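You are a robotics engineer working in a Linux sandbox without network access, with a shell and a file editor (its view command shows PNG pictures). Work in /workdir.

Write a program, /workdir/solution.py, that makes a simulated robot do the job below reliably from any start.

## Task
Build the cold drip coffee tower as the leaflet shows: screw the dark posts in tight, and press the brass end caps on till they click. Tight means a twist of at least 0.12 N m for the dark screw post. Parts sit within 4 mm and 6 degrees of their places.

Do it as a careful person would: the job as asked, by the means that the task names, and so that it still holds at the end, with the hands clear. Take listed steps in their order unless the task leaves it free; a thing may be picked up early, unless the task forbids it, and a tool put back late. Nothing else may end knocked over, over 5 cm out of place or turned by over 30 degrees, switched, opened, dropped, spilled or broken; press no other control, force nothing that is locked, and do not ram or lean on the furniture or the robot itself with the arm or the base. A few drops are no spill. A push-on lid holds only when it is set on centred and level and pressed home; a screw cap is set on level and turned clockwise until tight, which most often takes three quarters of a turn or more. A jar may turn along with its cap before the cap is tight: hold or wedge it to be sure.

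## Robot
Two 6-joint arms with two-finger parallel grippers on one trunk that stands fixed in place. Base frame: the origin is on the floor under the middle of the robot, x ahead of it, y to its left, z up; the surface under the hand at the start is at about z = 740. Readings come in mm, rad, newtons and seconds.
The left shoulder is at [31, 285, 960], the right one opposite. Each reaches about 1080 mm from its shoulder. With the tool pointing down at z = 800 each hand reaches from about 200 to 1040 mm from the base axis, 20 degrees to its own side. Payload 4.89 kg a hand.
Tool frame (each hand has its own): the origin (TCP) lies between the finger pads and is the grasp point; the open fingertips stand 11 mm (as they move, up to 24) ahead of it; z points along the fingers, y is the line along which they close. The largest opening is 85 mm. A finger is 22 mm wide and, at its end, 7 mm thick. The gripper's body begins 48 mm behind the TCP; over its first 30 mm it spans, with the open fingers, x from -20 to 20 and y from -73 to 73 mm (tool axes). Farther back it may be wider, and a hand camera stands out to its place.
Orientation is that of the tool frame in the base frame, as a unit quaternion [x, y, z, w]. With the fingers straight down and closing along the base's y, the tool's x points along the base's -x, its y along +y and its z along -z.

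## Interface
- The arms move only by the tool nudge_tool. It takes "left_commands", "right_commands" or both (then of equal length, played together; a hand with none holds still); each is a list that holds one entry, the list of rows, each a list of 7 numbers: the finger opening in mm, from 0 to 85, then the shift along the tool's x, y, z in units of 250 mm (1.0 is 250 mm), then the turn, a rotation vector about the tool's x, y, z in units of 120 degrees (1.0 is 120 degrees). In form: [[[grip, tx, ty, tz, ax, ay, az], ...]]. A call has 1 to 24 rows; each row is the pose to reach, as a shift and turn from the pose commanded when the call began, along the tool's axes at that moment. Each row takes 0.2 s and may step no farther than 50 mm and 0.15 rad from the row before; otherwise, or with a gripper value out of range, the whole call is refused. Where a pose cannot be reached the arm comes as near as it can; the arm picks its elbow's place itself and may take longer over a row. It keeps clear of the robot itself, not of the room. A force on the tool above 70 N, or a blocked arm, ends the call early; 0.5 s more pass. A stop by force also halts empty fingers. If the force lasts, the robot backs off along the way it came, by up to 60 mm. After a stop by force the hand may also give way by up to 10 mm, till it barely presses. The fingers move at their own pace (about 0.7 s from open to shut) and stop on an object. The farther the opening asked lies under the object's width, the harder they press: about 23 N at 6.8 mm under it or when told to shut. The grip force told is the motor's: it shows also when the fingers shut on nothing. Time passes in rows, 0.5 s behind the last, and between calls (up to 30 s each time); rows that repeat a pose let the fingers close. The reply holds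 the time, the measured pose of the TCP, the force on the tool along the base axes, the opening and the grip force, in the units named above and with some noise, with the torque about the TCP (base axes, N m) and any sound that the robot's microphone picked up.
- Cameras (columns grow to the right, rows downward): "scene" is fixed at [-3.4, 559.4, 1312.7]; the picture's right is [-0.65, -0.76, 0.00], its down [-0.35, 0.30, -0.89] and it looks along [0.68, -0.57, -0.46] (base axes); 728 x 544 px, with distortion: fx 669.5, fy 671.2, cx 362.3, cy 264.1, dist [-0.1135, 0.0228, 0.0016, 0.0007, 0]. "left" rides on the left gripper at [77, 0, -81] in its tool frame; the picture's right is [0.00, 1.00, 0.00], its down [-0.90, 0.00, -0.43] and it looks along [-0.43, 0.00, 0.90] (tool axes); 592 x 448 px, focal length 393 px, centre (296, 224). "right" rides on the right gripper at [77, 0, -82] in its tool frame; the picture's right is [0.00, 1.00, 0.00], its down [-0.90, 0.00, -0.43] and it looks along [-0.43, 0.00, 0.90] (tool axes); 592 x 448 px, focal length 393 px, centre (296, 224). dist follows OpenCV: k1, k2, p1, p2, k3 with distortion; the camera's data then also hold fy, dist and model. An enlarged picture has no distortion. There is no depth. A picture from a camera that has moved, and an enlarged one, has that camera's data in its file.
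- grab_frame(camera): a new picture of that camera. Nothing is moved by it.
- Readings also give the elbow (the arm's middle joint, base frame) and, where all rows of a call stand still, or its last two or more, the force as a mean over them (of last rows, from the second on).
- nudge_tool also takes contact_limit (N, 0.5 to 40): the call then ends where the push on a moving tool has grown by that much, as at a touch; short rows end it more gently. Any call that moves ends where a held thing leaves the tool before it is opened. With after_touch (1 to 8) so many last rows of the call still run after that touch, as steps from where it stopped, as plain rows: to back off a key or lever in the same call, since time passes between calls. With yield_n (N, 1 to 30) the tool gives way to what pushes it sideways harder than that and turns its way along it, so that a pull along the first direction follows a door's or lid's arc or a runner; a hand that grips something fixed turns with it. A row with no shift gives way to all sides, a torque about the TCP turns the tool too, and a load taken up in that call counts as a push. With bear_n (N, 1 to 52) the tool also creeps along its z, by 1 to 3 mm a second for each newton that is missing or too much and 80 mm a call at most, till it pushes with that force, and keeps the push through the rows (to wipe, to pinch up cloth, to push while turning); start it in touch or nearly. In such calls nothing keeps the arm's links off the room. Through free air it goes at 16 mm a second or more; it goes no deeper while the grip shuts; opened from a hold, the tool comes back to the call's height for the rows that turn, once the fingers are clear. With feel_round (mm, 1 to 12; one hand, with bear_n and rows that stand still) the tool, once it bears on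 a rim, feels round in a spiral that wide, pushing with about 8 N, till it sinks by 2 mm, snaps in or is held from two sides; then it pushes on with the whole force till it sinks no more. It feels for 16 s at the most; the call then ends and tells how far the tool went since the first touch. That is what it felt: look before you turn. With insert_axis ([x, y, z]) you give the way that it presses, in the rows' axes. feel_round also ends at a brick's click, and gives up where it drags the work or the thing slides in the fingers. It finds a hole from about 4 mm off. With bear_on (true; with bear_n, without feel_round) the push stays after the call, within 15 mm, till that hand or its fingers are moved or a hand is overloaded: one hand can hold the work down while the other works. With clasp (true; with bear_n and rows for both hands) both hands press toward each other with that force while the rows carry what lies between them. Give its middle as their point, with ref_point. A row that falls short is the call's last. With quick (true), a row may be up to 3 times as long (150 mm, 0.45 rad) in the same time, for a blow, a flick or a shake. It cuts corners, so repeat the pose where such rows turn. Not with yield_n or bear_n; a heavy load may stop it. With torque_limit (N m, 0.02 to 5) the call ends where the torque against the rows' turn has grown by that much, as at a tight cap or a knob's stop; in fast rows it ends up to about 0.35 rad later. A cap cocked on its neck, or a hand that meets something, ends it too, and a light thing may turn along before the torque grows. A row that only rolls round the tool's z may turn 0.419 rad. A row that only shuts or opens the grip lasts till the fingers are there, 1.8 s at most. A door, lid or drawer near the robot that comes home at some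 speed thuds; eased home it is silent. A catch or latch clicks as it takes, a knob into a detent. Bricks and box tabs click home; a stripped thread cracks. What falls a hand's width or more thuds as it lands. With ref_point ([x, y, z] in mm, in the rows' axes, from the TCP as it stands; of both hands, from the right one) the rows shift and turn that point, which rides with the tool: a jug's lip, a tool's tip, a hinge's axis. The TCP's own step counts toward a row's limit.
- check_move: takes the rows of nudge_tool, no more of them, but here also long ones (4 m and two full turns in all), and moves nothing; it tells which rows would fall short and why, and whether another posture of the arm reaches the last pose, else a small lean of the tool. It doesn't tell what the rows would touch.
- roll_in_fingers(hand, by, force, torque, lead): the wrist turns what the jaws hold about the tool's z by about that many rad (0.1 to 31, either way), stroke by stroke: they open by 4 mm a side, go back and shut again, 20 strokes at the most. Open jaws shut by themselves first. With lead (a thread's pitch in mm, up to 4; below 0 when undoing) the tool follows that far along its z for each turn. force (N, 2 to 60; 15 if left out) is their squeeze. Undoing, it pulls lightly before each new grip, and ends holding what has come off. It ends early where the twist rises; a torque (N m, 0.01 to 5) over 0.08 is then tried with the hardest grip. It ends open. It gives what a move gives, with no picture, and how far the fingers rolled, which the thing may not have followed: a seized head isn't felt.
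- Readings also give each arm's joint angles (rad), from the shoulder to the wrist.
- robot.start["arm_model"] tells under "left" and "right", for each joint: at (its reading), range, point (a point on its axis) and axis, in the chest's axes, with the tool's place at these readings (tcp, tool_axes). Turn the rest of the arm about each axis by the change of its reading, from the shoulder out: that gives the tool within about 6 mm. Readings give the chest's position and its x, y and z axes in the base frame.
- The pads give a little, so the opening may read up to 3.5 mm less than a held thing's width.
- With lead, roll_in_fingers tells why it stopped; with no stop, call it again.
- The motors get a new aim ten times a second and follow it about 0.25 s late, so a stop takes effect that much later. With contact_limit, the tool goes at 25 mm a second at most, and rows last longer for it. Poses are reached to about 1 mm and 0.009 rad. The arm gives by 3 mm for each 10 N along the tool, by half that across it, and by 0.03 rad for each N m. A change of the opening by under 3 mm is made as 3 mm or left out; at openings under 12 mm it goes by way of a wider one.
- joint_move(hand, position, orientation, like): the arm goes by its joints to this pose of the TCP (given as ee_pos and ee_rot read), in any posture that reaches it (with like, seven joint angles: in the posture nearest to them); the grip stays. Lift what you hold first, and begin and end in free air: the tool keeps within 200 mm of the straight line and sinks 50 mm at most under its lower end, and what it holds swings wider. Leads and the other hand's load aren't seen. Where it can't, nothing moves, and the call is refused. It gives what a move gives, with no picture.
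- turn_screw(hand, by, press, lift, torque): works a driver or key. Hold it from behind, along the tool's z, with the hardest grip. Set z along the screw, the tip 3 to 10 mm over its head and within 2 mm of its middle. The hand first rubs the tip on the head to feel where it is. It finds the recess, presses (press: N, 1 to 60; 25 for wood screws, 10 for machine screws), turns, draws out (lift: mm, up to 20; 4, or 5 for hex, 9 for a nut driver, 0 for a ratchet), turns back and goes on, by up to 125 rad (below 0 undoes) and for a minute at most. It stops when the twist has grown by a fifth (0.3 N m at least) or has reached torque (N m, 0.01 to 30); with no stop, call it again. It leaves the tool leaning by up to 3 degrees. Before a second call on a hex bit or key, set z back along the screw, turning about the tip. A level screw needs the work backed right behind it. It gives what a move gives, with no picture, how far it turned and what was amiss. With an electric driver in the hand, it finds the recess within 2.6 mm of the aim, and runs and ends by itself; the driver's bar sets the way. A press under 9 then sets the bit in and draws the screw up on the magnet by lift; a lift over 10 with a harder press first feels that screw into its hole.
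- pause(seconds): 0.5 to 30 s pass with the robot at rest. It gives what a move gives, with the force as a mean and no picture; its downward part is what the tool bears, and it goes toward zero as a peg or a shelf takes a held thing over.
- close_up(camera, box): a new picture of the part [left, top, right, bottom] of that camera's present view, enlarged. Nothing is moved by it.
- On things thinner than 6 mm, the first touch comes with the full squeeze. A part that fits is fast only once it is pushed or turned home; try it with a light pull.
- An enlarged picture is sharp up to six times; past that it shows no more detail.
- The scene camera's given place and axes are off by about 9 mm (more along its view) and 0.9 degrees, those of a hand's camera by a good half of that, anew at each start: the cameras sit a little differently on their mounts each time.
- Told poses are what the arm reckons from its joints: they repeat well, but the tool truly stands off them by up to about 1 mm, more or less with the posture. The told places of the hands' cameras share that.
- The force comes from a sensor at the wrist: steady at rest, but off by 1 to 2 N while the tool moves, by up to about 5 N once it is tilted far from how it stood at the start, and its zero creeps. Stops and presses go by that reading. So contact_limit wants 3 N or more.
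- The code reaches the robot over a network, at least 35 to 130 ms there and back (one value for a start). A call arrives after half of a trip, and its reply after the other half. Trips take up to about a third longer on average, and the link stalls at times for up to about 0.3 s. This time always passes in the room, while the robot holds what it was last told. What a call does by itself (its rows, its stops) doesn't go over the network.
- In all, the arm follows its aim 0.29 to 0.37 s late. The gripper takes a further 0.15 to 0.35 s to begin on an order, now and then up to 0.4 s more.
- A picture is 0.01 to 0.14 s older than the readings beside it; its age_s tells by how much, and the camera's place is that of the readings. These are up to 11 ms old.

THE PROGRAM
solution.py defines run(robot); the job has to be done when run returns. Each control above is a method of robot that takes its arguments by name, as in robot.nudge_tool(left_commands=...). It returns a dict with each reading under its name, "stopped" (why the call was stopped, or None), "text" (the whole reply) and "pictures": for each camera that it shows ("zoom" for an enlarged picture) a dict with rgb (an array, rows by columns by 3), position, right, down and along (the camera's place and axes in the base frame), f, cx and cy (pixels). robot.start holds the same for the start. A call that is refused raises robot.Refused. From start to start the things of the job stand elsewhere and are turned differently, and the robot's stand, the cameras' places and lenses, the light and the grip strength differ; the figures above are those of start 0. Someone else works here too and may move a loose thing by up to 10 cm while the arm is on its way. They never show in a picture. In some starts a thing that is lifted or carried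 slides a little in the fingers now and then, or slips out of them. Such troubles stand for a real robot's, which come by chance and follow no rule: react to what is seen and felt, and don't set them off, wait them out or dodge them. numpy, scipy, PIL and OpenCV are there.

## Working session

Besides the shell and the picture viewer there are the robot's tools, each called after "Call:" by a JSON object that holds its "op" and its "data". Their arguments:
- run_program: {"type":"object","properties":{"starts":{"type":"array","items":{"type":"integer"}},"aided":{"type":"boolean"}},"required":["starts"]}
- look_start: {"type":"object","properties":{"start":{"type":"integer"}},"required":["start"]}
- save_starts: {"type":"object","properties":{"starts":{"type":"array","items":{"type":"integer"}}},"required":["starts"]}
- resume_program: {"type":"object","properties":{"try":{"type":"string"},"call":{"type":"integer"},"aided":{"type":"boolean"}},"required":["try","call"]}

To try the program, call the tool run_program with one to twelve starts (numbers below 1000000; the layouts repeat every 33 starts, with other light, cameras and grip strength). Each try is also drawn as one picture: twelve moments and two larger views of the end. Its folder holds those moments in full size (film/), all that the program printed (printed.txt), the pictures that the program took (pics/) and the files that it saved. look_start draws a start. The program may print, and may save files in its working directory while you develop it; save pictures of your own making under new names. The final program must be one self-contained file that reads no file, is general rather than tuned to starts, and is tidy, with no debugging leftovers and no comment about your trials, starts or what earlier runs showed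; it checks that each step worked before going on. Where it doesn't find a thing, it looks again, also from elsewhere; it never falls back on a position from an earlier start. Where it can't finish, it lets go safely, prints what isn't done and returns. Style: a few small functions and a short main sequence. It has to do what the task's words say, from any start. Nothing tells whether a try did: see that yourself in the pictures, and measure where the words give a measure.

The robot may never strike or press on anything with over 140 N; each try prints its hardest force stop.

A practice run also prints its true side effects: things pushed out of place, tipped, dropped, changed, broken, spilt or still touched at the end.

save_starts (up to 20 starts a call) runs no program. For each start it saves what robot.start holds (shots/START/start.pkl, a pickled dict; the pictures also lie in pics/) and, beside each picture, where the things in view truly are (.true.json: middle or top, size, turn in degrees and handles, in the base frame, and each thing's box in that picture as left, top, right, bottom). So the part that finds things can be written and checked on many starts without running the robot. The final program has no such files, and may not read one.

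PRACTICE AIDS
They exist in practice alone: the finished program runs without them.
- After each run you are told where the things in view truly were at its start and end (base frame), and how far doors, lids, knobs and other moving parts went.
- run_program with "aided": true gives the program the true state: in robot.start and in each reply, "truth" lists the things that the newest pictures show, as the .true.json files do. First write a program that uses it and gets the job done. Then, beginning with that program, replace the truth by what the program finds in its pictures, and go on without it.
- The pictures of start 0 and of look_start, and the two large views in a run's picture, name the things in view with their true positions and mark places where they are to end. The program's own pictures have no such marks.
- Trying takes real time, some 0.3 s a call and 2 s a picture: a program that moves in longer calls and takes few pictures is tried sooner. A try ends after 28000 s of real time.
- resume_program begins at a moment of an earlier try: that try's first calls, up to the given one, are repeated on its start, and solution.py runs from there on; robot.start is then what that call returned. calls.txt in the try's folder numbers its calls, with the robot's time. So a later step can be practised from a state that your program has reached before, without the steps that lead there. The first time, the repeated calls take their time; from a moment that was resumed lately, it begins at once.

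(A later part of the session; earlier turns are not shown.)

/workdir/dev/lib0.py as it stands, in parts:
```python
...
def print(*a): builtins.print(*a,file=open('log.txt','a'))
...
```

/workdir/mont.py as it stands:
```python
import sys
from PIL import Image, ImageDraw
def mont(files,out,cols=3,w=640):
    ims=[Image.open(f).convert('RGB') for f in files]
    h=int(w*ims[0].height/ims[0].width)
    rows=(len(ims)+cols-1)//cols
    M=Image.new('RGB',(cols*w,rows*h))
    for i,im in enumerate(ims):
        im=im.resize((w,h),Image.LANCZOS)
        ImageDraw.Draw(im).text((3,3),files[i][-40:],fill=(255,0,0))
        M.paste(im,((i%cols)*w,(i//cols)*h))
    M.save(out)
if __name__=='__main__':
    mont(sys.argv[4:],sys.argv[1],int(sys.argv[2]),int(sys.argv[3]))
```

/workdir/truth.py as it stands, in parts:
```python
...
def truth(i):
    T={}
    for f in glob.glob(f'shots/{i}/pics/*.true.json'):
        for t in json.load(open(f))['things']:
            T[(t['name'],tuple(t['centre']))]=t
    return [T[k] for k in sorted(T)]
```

View /workdir/pics/m.png

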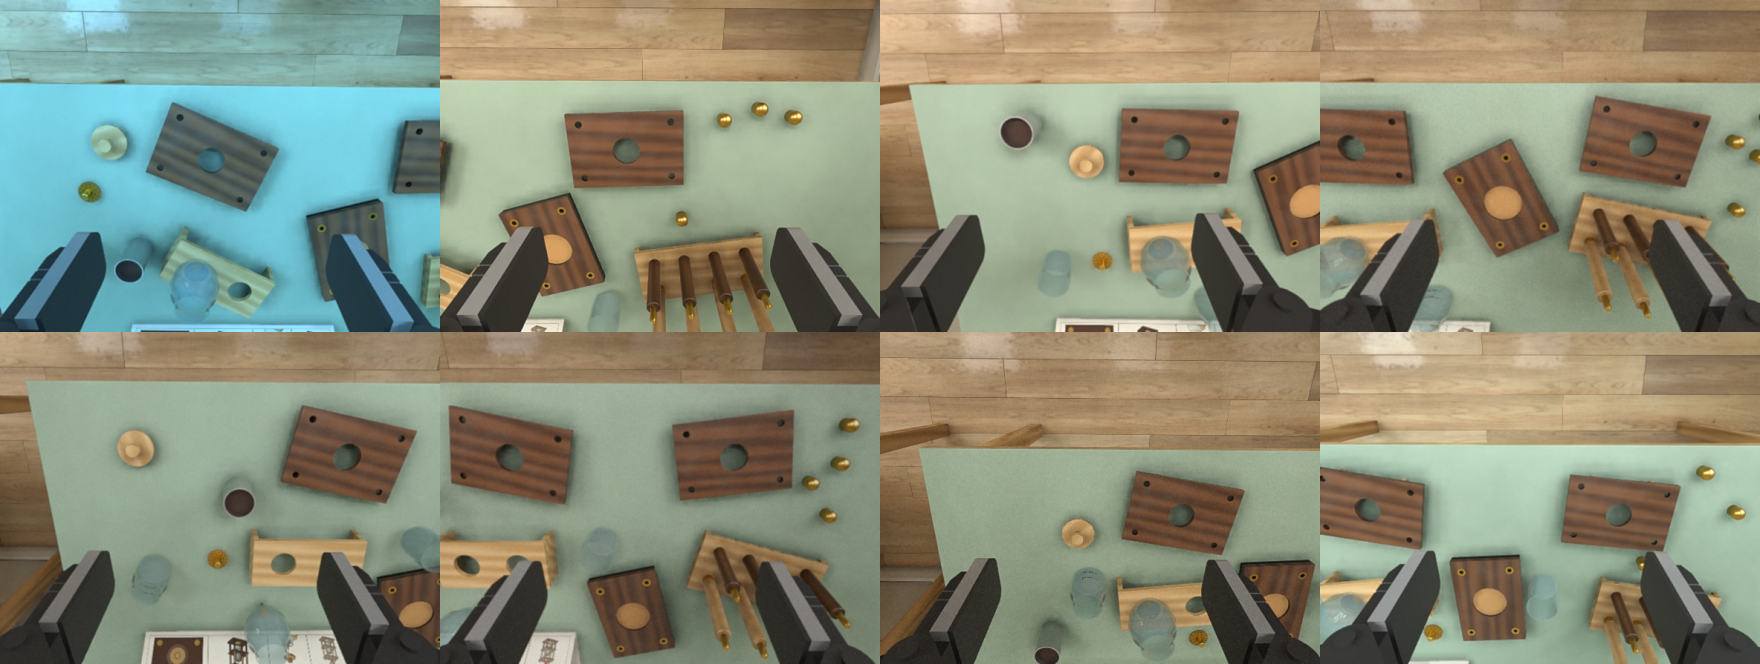

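```bash
cd /workdir; cat dev/p3_vision.py; cat dev/t_cal.py; cat dev/util.py; cat dev/lib0.py; cat truth.py
```

```text
# ---------------------------------------------------------------- pictures

def ramp(x, low, high):
    return np.clip((x - low) / (high - low), 0, 1)


def chroma(rgb):
    """Per pixel: log of red over green, of blue over green, and of green."""
    red, green, blue = np.log(cv2.GaussianBlur(rgb.astype(np.float32), (0, 0), 1.2) + 6).transpose(2, 0, 1)
    return np.dstack([red - green, blue - green, green])


def table_tint(views):
    """The table's colour as one camera sees it: the commonest among the greener pixels."""
    c = np.vstack([v.chroma[::4, ::4].reshape(-1, 3) for v in views])
    c = c[(c[:, 2] > np.percentile(c[:, 2], 25))]
    c = c[c[:, 0] + 0.3 * c[:, 1] < np.percentile(c[:, 0] + 0.3 * c[:, 1], 45)]
    tint = np.median(c, 0)
    return np.median(c[norm(c[:, :2] - tint[:2]) < 0.04], 0)


COLOURS = {
    'table': lambda u, v, l: ramp(np.hypot(u, v), 0.055, 0.03),
    'glass': lambda u, v, l: ramp(v - u, 0.02, 0.05) * ramp(u, 0.09, 0.05) * ramp(l, -0.9, -0.6),
    'dark': lambda u, v, l: ramp(u, 0.22, 0.32) * ramp(l, -0.3, -0.48) * ramp(v, -0.5, -0.38),
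    'pale': lambda u, v, l: ramp(u, 0.17, 0.26) * ramp(l, -0.65, -0.45) * ramp(v, -0.5, -0.38) * ramp(v, -0.1, -0.17),
    'brass': lambda u, v, l: ramp(v, -0.3, -0.45),
    'coffee': lambda u, v, l: ramp(u, 0.18, 0.28) * ramp(v, -0.1, -0.05) * ramp(l, -0.6, -0.8),
    'white': lambda u, v, l: ramp(u, 0.06, 0.1) * ramp(u, 0.3, 0.22) * ramp(v, -0.04, 0.0) * ramp(l, -0.4, -0.2),
}


class View:
    """One picture of a hand's camera."""

    def __init__(self, hand, picture):
        self.hand, self.rgb, self.f = hand, picture['rgb'], picture['f']
        self.centre = np.array([picture['cx'], picture['cy']]) - 0.5
        axes = np.c_[picture['right'], picture['down'], picture['along']]
        self.told = pose(picture['position'], Rotation.from_matrix(axes).as_rotvec())
        self.tool, self.width = hand.pose, hand.width
        self.chroma = chroma(self.rgb)
        smooth = cv2.GaussianBlur(self.rgb.astype(np.float32), (0, 0), 1.0)
        self.smooth = 2 * smooth - smooth.mean(2, keepdims=True)
        self.maps = {}

    @property
    def pose(self):
        return self.told @ self.hand.mount_error

    def project(self, points):
        """Pixels of points given in the camera's frame."""
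        return self.centre + self.f * points[..., :2] / np.maximum(points[..., 2:], 1.0)

    def pixels(self, points):
        return self.project(apply(inv(self.pose), points))

    def clear(self):
        """1 where the picture is not covered by the hand's own fingers."""
        if 'clear' not in self.maps:
            mask = np.ones(self.rgb.shape[:2], np.float32)
            y, tip = self.width / 2, finger_tip(self.width)
            for side in (-1, 1):
                for xs, ys, zs in (((-12, 12), (y - 1, y + 14), (tip + 1, -40)), ((-19, 19), (y - 2, y + 34), (tip - 34, -60))):
                    box = np.array([[a, side * b, c] for a in xs for b in ys for c in zs])
                    corners = np.clip(self.pixels(apply(self.tool, box)), -9000, 9000).astype(np.int32)
                    cv2.fillConvexPoly(mask, cv2.convexHull(corners), 0)
            self.maps['clear'] = mask
        return self.maps['clear']

    def colour(self, name):
        """How much each pixel looks like that material, from 0 to 1."""
        if name not in self.maps:
            u, v, l = (self.chroma - self.hand.table_tint).transpose(2, 0, 1)
            table = l[np.hypot(u, v) < 0.03]
            l = l - (np.percentile(table, 60) if table.size > 3000 else 0)
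            self.maps[name] = COLOURS[name](u, v, l).astype(np.float32)
        return self.maps[name]


def sample(image, pixels):
    pixels = np.clip(pixels, -9000, 9000).astype(np.float32)
    return cv2.remap(image, pixels[..., 0], pixels[..., 1], cv2.INTER_LINEAR)


# ---------------------------------------------------------------- fitting a part's edges to pictures

class Edges:
    """A part's edges in one picture, and what the picture shows across each of them."""

    def __init__(self, kind, where, view, keep=None):
        self.view, self.kind = view, kind
        seen_from = inv(view.pose) @ where
        points, tangents, outline = kind.edges(inv(seen_from)[:3, 3])
        at = view.project(apply(seen_from, points))
        size = np.array(view.rgb.shape[1::-1])
        ok = (at > 4).all(1) & (at < size - 5).all(1) & (sample(view.clear(), at[None])[0] > 0.5)
        ok &= keep(points) if keep else True
        self.points, self.at, self.outline = points[ok], at[ok], outline[ok]
        self.along = unit(view.project(apply(seen_from, self.points + 0.1 * tangents[ok])) - self.at)
        self.normal = self.along[:, ::-1] * [1, -1]
        inside = view.project(apply(seen_from, self.points * [0, 0, 0.96] + 0.04 * kind.middle))
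        self.normal *= np.where(((self.at - inside) * self.normal).sum(1) < 0, -1, 1)[:, None]
        self.scale = view.f / max(apply(seen_from, kind.middle)[2], 1.0)

    def shift(self, seen_from):
        """How far each edge moves across itself, in pixels, with the part at this pose in the camera's frame."""
        return ((self.view.project(apply(seen_from, self.points)) - self.at) * self.normal).sum(1)

    def across(self, image, offsets):
        line = self.at[:, None] + offsets[:, None] * self.normal[:, None]
        return sum(sample(image, line + k * self.along[:, None]) for k in (-1.5, 0, 1.5)) / 3

    def steps(self, offsets):
        """The strength of the picture's edge at each offset."""
        return norm(self.across(self.view.smooth, offsets + 1) - self.across(self.view.smooth, offsets - 1))

    def nearest(self, window):
        """The offset of the best edge within the window, and whether there is one."""
        offsets = np.arange(-window - 1, window + 1.1, 0.5)
        g = self.steps(offsets)
        peaks = (g[:, 1:-1] >= g[:, 2:]) & (g[:, 1:-1] >= g[:, :-2])
        i = 1 + np.argmax(peaks * np.sqrt(g[:, 1:-1]) * np.exp(-(offsets[1:-1] / window) ** 2), 1)
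        a, b, c = (g[np.arange(len(i)), i + k] for k in (-1, 0, 1))
        return offsets[i] + 0.5 * np.clip((a - c) / (2 * (a - 2 * b + c) - 1e-6), -0.5, 0.5), (b > 3.5) & (b >= np.maximum(a, c))

    def evidence(self, offsets, by_colour):
        """From 0 to 1, how well the picture agrees with each edge lying at each offset."""
        if not by_colour:
            g = self.steps(offsets)
            return g / (g + 12)
        colour, depth = self.view.colour(self.kind.colour), 2.5 * self.scale
        return (self.across(colour, offsets - depth) - self.across(colour, offsets + depth)) * self.outline[:, None]


def edges_in(kind, where, views, keep=None):
    return [e for e in (Edges(kind, where, v, keep) for v in views) if len(e.points) > 8]


def displaced(kind, where, motion):
    """The pose after a shift and a turn about the part's middle, both along the base axes."""
    middle = apply(where, kind.middle)
    return pose(middle + motion[:3], motion[3:]) @ pose(-middle) @ where


def slopes(edges, where, freedom):
    """How far each edge moves for each of the motions in freedom."""
    seen = inv(edges.view.pose)
    return np.stack([edges.shift(seen @ displaced(edges.kind, where, 0.01 * m)) * 100 for m in freedom], 1)


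def scan(kind, where, views, freedom, by_colour=False, keep=None, count=15):
    """Tries every mix of the motions in freedom; gives the pose that agrees best with the pictures, and its score."""
    freedom = np.array(freedom, float)
    mixes = np.stack(np.meshgrid(*[np.linspace(-1, 1, count)] * len(freedom)), -1).reshape(-1, len(freedom))
    total, points = np.zeros(len(mixes)), 0
    for e in edges_in(kind, where, views, keep):
        slope = slopes(e, where, freedom)
        span = int(min(abs(slope).sum(1).max(), 250)) + 2
        evidence = e.evidence(np.arange(-span, span + 1.0), by_colour)
        evidence = ndimage.maximum_filter1d(evidence, 1 + 2 * int(np.median(norm(slope)) / count), 1)
        index = np.clip(np.rint(mixes @ slope.T).astype(int) + span, 0, 2 * span)
        total += evidence[np.arange(len(slope)), index].sum(1)
        points += e.outline.sum() if by_colour else len(slope)
    score = total / (points + 10) - 0.01 * norm(mixes) ** 2
    return displaced(kind, where, mixes[np.argmax(score)] @ freedom), score.max()


def robust_step(slope, miss, so_far, trust, softness):
    """The least-squares step that ignores stray edges and, weakly, keeps each unknown near its first guess."""
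    step = np.zeros(slope.shape[1])
    for _ in range(6):
        weight = 1 / (1 + ((miss - slope @ step) / softness) ** 2)
        step = np.linalg.solve(slope.T * weight @ slope + trust * np.eye(len(step)), slope.T * weight @ miss - trust * so_far)
    return step


def refine(kind, where, views, freedom, keep=None):
    """Moves the part onto the nearest edges; gives its pose and the share of its edges that the pictures show."""
    freedom = np.array(freedom, float)
    start, mix, share = where, np.zeros(len(freedom)), 0.0
    for window in (6, 4, 3, 2):
        edges = edges_in(kind, where, views, keep)
        if not edges:
            break
        miss, found = (np.concatenate(x) for x in zip(*[e.nearest(window) for e in edges]))
        slope = np.vstack([slopes(e, where, freedom) for e in edges])
        step = robust_step(slope[found], miss[found], mix, 10.0, window / 3)
        mix += step
        where = displaced(kind, start, mix @ freedom)
        share = np.mean(found & (abs(miss - slope @ step) < 1.5))
    return where, share


def sliding(reach, rise=0.0, turn=0.0):
    """The motions left to a thing that rests on something level."""
    motions = np.diag([reach, reach, rise, 0, 0, turn])[[0, 1, 5, 2]]
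    return motions[norm(motions) > 0]


def calibrate(hand, views, things):
    """Finds how the hand's camera truly sits on its mount, from boards seen in several pictures."""
    mount, sizes = np.zeros(6), np.array([8, 8, 8, DEG, DEG, DEG])
    poses, freedom = [t.pose for t in things], sliding(30, 0.5, 10 * DEG)
    rises = np.zeros((len(things), len(freedom)))
    for window in (0, 0, 6, 4, 3, 2, 2):
        rows, misses = [], []
        for k, thing in enumerate(things):
            for e in edges_in(thing.kind, poses[k], views):
                if window:
                    miss, found = e.nearest(window)
                else:
                    best = scan(thing.kind, poses[k], [e.view], sliding(12, 20))[0]
                    miss, found = e.shift(inv(e.view.pose) @ best), np.full(len(e.at), len(e.at) > 100)
                row = np.zeros((len(miss), 6 + rises.size))
                for j, m in enumerate(np.diag(sizes) / 100):
                    row[:, j] = 100 * e.shift(inv(e.view.told @ pose(*np.split(mount * sizes + m, 2))) @ poses[k])
                row[:, 6 + 4 * k:10 + 4 * k] = slopes(e, poses[k], freedom)
                rows.append(row[found])
                misses.append(miss[found])
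        rows, misses = np.vstack(rows), np.concatenate(misses)
        step = robust_step(rows, misses, np.r_[mount, rises.ravel()], 10.0, (window or 9) / 3)
        mount, rises = mount + step[:6], rises + step[6:].reshape(rises.shape)
        poses = [displaced(t.kind, t.pose, r @ freedom) for t, r in zip(things, rises)]
        hand.mount_error = pose(*np.split(mount * sizes, 2))
        for view in views:
            view.maps.pop('clear', None)
    return poses, np.median(abs(misses - rows @ step))

for m in ('p1_geometry','p2_kinds','p3_vision','util'): exec(open(f'dev/{m}.py').read())
sys.path.insert(0,'.'); from truth import truth
import time
def finger_tip(width): return 11+57.15*(np.sqrt(1-(0.641-(85-width)/114.3)**2)-0.7675)
MOUNT=np.eye(4); MOUNT[:3,:3]=Rotation.from_matrix(np.c_[[0,1,0],[-.9028,0,-.43],[-.43,0,.9028]]).as_matrix(); MOUNT[:3,3]=[77,0,-81]
class H:
    def __init__(s): s.mount_error=np.eye(4); s.width=85; s.pose=None
def views_of(run):
    F=[f for f in sorted(glob.glob(f'{run}/pics/*.png')) if '000_' not in f]
    out=[]
    for fs in (F[:10],F[10:]):
        h=H(); V=[View(h,loadpic(f)) for f in fs]
        for v in V: v.tool=v.told@inv(MOUNT)
        h.table_tint=table_tint(V[:-4]); out.append((h,V))
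    return out
if __name__=='__main__':
  for s in range(100,112):
    T=truth(s%33)
    for h,V in views_of(f'runs/007_start{s}'):
        th=[Thing(BASE if 'base' in t['name'] else PLATE,upright(t['centre'][0]+3,t['centre'][1]-2,t['foot_top_z'][0],(t['yaw']+1)*DEG)) for t in T if 'base' in t['name'] or 'plate' in t['name']]
        t0=time.time(); P,r=calibrate(h,V,th)
        print(s,h.table_tint.round(2),h.mount_error[:3,3].round(1),(turn_of(h.mount_error)/DEG).round(2),'res %.2f'%r,*[np.r_[p[:3,3]-t.pose[:3,3]+[3,-2,0],wrap(yaw_of(p)-yaw_of(t.pose))/DEG+1].round(1) for p,t in zip(P,th)],'%.1fs'%(time.time()-t0))
import json,glob,os,sys,pickle
import numpy as np, cv2
from PIL import Image
def loadpic(f):
    d=json.load(open(f[:-4]+'.json')); d={k:(np.array(v) if isinstance(v,list) else v) for k,v in d.items()}
    d['rgb']=np.array(Image.open(f).convert('RGB')); return d
def sheet(ims,out,cols=3,w=None):
    w=w or ims[0].shape[1]; h=int(ims[0].shape[0]*w/ims[0].shape[1])
    M=np.zeros((h*((len(ims)+cols-1)//cols),w*cols,3),np.uint8)
    for i,im in enumerate(ims): M[(i//cols)*h:(i//cols+1)*h,(i%cols)*w:(i%cols+1)*w]=cv2.resize(im,(w,h),interpolation=cv2.INTER_AREA)
    Image.fromarray(M).save(out)
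def dots(im,uv,col=(255,0,0),r=1):
    for u in uv:
        if np.all(np.abs(u)<5000): cv2.circle(im,(int(u[0]*16),int(u[1]*16)),int(r*16),col,-1,cv2.LINE_AA,4)
import numpy as np, time, os, builtins
def print(*a): builtins.print(*a,file=open('log.txt','a'))
from scipy.spatial.transform import Rotation as Rot
def Rz(a): return Rot.from_euler('z',a).as_matrix()
def Ry(a): return Rot.from_euler('y',a).as_matrix()
DOWN=np.diag([-1.,1,-1])
def ori(yaw=0,tilt=0): return Rz(np.radians(yaw))@Ry(-np.radians(tilt))@DOWN
class Hand:
    def __init__(s,robot,side):
        s.r=robot; s.side=side; s.grip=85; s.take(robot.start); s.cp,s.cR=s.p.copy(),s.R.copy()
    def take(s,r):
        s.last=r
        if s.side+'_ee_pos' in r:
            s.p=np.array(r[s.side+'_ee_pos'],float); s.R=Rot.from_quat(r[s.side+'_ee_rot']).as_matrix()
    def go(s,p=None,R=None,grip=None,step=45,hold=0,**kw):
        p=s.cp if p is None else np.array(p,float); R=s.cR if R is None else R
        if grip is not None: s.grip=grip
        while True:
            d=s.cR.T@(p-s.cp); w=Rot.from_matrix(s.cR.T@R).as_rotvec()
            n=max(1,int(np.ceil(max(np.linalg.norm(d)/step,np.linalg.norm(w)/0.14))))
            m=min(n,24-hold)
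            rows=[[s.grip,*(d*k/n/250),*(w*k/n/np.radians(120))] for k in range(1,m+1)]
            rows+=[rows[-1]]*hold
            t=time.time()
            r=s.r.nudge_tool(**{s.side+'_commands':[[list(map(float,x)) for x in rows]]},**kw)
            s.take(r)
            s.cp=s.cp+s.cR@d*m/n; s.cR=s.cR@Rot.from_rotvec(w*m/n).as_matrix()
            print(s.side,'go',len(rows),'rows %.1fs'%(time.time()-t),'t',r['t'],'err',(s.p-s.cp).round(1),np.degrees(Rot.from_matrix(s.R@s.cR.T).as_rotvec()).round(2),'F',r[s.side+'_ft_force'],'w',r[s.side+'_gripper_width'],r[s.side+'_grip_force'],r['stopped'])
            if np.linalg.norm(s.p-s.cp)>3 and not kw: s.cp,s.cR=s.p.copy(),s.R.copy(); print('SHORT',r['text'][-300:]); return r
            if r['stopped']: s.cp,s.cR=s.p.copy(),s.R.copy(); return r
            if m==n: return r
    def look(s,target,dist,yaw=0,tilt=0):
        R=ori(yaw,tilt); cam=np.array(target)-dist*(R@np.array([-.43,0,.903]))
        return s.go(cam-R@np.array([77,0,-81.]),R)

def zoom(h,P,size):
    cam=h.p+h.R@np.array([77,0,-81.]); 
    r=np.array([0,1,0]);d=np.array([-.9028,0,-.43]);a=np.array([-.43,0,.9028])
    v=h.R.T@(np.array(P)-cam); z=v@a; u=296+392.6*(v@r)/z; w=224+392.6*(v@d)/z; s=392.6*size/z/2
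    return h.r.close_up(camera=h.side,box=[int(max(0,u-s*1.32)),int(max(0,w-s)),int(min(592,u+s*1.32)),int(min(448,w+s))])

def show(h,r,name=''):
    h.take(r); h.cp,h.cR=h.p.copy(),h.R.copy()
    t=r['text']; i=t.find('chest axes')
    print(name,'t',r['t'],'p',h.p,'F',r[h.side+'_ft_force'],'M',r[h.side+'_wrist_torque'],'w',r[h.side+'_gripper_width'],r[h.side+'_grip_force'],'stopped',r['stopped'],'|',{k:v for k,v in r.items() if not k.startswith(('left_','right_','chest')) and k not in('t','text','pictures','truth','stopped')})
    print('   TEXT',[l for l in t.split('\n') if not l.startswith(('left_','right_','chest','t:'))])
def tr(r,*names):
    for t in r.get('truth',[]):
        if any(n in t['name'] for n in names): print('   truth',t['name'],t['centre'],t['yaw'],t['tilt'],t['foot_top_z'])
def still(h,n=3,**kw):
    return h.r.nudge_tool(**{h.side+'_commands':[[[h.grip,0,0,0,0,0,0]]*n]},**kw)
import pickle,json,glob
def truth(i):
    T={}
    for f in glob.glob(f'shots/{i}/pics/*.true.json'):
        for t in json.load(open(f))['things']:
            T[(t['name'],tuple(t['centre']))]=t
    return [T[k] for k in sorted(T)]
```

```bash
cd /workdir; ls runs/007_start104/pics/*.png | head -30; python mont.py pics/m.png 4 480 $(ls runs/007_start104/pics/*.png | grep -v 000_ | sed -n '1,6p;11,14p;7p;15p'); python -c "
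from truth import truth
for t in truth(104%33): print(t)
"
```

```text
runs/007_start104/pics/000_left.png
runs/007_start104/pics/000_right.png
runs/007_start104/pics/000_scene.png
runs/007_start104/pics/005_right.png
runs/007_start104/pics/007_right.png
runs/007_start104/pics/009_right.png
runs/007_start104/pics/012_right.png
runs/007_start104/pics/014_right.png
runs/007_start104/pics/016_right.png
runs/007_start104/pics/019_zoom.png
runs/007_start104/pics/022_zoom.png
runs/007_start104/pics/024_zoom.png
runs/007_start104/pics/027_zoom.png
runs/007_start104/pics/030_left.png
runs/007_start104/pics/033_left.png
runs/007_start104/pics/035_left.png
runs/007_start104/pics/037_left.png
runs/007_start104/pics/040_zoom.png
runs/007_start104/pics/043_zoom.png
runs/007_start104/pics/045_zoom.png
runs/007_start104/pics/048_zoom.png
{'name': 'brass end cap', 'centre': [588.0, 391.0, 752.0], 'size': [23.0, 23.0, 25.0], 'yaw': -58.0, 'tilt': 0, 'foot_top_z': [740.0, 765.0], 'box': [320, 0, 350, 12]}
{'name': 'coffee basket', 'centre': [800.0, -307.0, 775.0], 'size': [49.0, 47.0, 70.0], 'yaw': 52.0, 'tilt': 0, 'foot_top_z': [740.0, 810.0]}
{'name': 'coffee carafe', 'centre': [718.0, -479.0, 778.0], 'size': [64.0, 62.0, 76.0], 'yaw': -7.0, 'tilt': 0, 'foot_top_z': [740.0, 816.0]}
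{'name': 'dark screw post', 'centre': [672.0, 287.0, 821.0], 'size': [22.0, 22.0, 138.0], 'yaw': -70.0, 'tilt': 0, 'foot_top_z': [752.0, 890.0], 'box': [146, 99, 219, 164]}
{'name': 'dark screw post', 'centre': [691.0, 234.0, 821.0], 'size': [22.0, 22.0, 138.0], 'yaw': -70.0, 'tilt': 0, 'foot_top_z': [752.0, 890.0], 'box': [56, 123, 154, 198]}
{'name': 'drip screen', 'centre': [830.0, -187.0, 751.0], 'size': [40.0, 40.0, 23.0], 'yaw': -44.0, 'tilt': 0, 'foot_top_z': [740.0, 763.0]}
{'name': 'drip tower base', 'centre': [620.0, -24.0, 750.0], 'size': [190.0, 130.0, 20.0], 'yaw': -6.0, 'tilt': 0, 'foot_top_z': [740.0, 760.0]}
{'name': 'glass funnel', 'centre': [477.0, -32.0, 783.0], 'size': [56.0, 55.0, 86.0], 'yaw': 59.0, 'tilt': 0, 'foot_top_z': [740.0, 826.0]}
{'name': 'globe lid', 'centre': [551.0, -381.0, 757.0], 'size': [58.0, 57.0, 35.0], 'yaw': -136.0, 'tilt': 0, 'foot_top_z': [740.0, 775.0]}
{'name': 'pale long post', 'centre': [728.0, 307.0, 838.0], 'size': [22.0, 22.0, 157.0], 'yaw': -70.0, 'tilt': 0, 'foot_top_z': [760.0, 917.0], 'box': [183, 166, 247, 281]}
{'name': 'pale long post', 'centre': [747.0, 255.0, 838.0], 'size': [22.0, 22.0, 157.0], 'yaw': -70.0, 'tilt': 0, 'foot_top_z': [760.0, 917.0], 'box': [93, 187, 190, 310]}
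{'name': 'pale long post', 'centre': [766.0, 202.0, 838.0], 'size': [22.0, 22.0, 157.0], 'yaw': -70.0, 'tilt': 0, 'foot_top_z': [760.0, 917.0], 'box': [8, 207, 136, 338]}
{'name': 'pale long post', 'centre': [785.0, 149.0, 838.0], 'size': [22.0, 22.0, 157.0], 'yaw': -70.0, 'tilt': 0, 'foot_top_z': [760.0, 917.0], 'box': [0, 226, 84, 322]}
{'name': 'tower plate', 'centre': [515.0, -223.0, 759.0], 'size': [184.0, 124.0, 10.0], 'yaw': -93.0, 'tilt': 0, 'foot_top_z': [754.0, 764.0]}
{'name': 'tower plate', 'centre': [538.0, 238.0, 759.0], 'size': [184.0, 124.0, 10.0], 'yaw': -87.0, 'tilt': 0, 'foot_top_z': [754.0, 764.0], 'box': [1, 0, 256, 21]}
{'name': 'water globe', 'centre': [690.0, -259.0, 811.0], 'size': [82.0, 80.0, 126.0], 'yaw': -94.0, 'tilt': 0, 'foot_top_z': [748.0, 874.0]}
```

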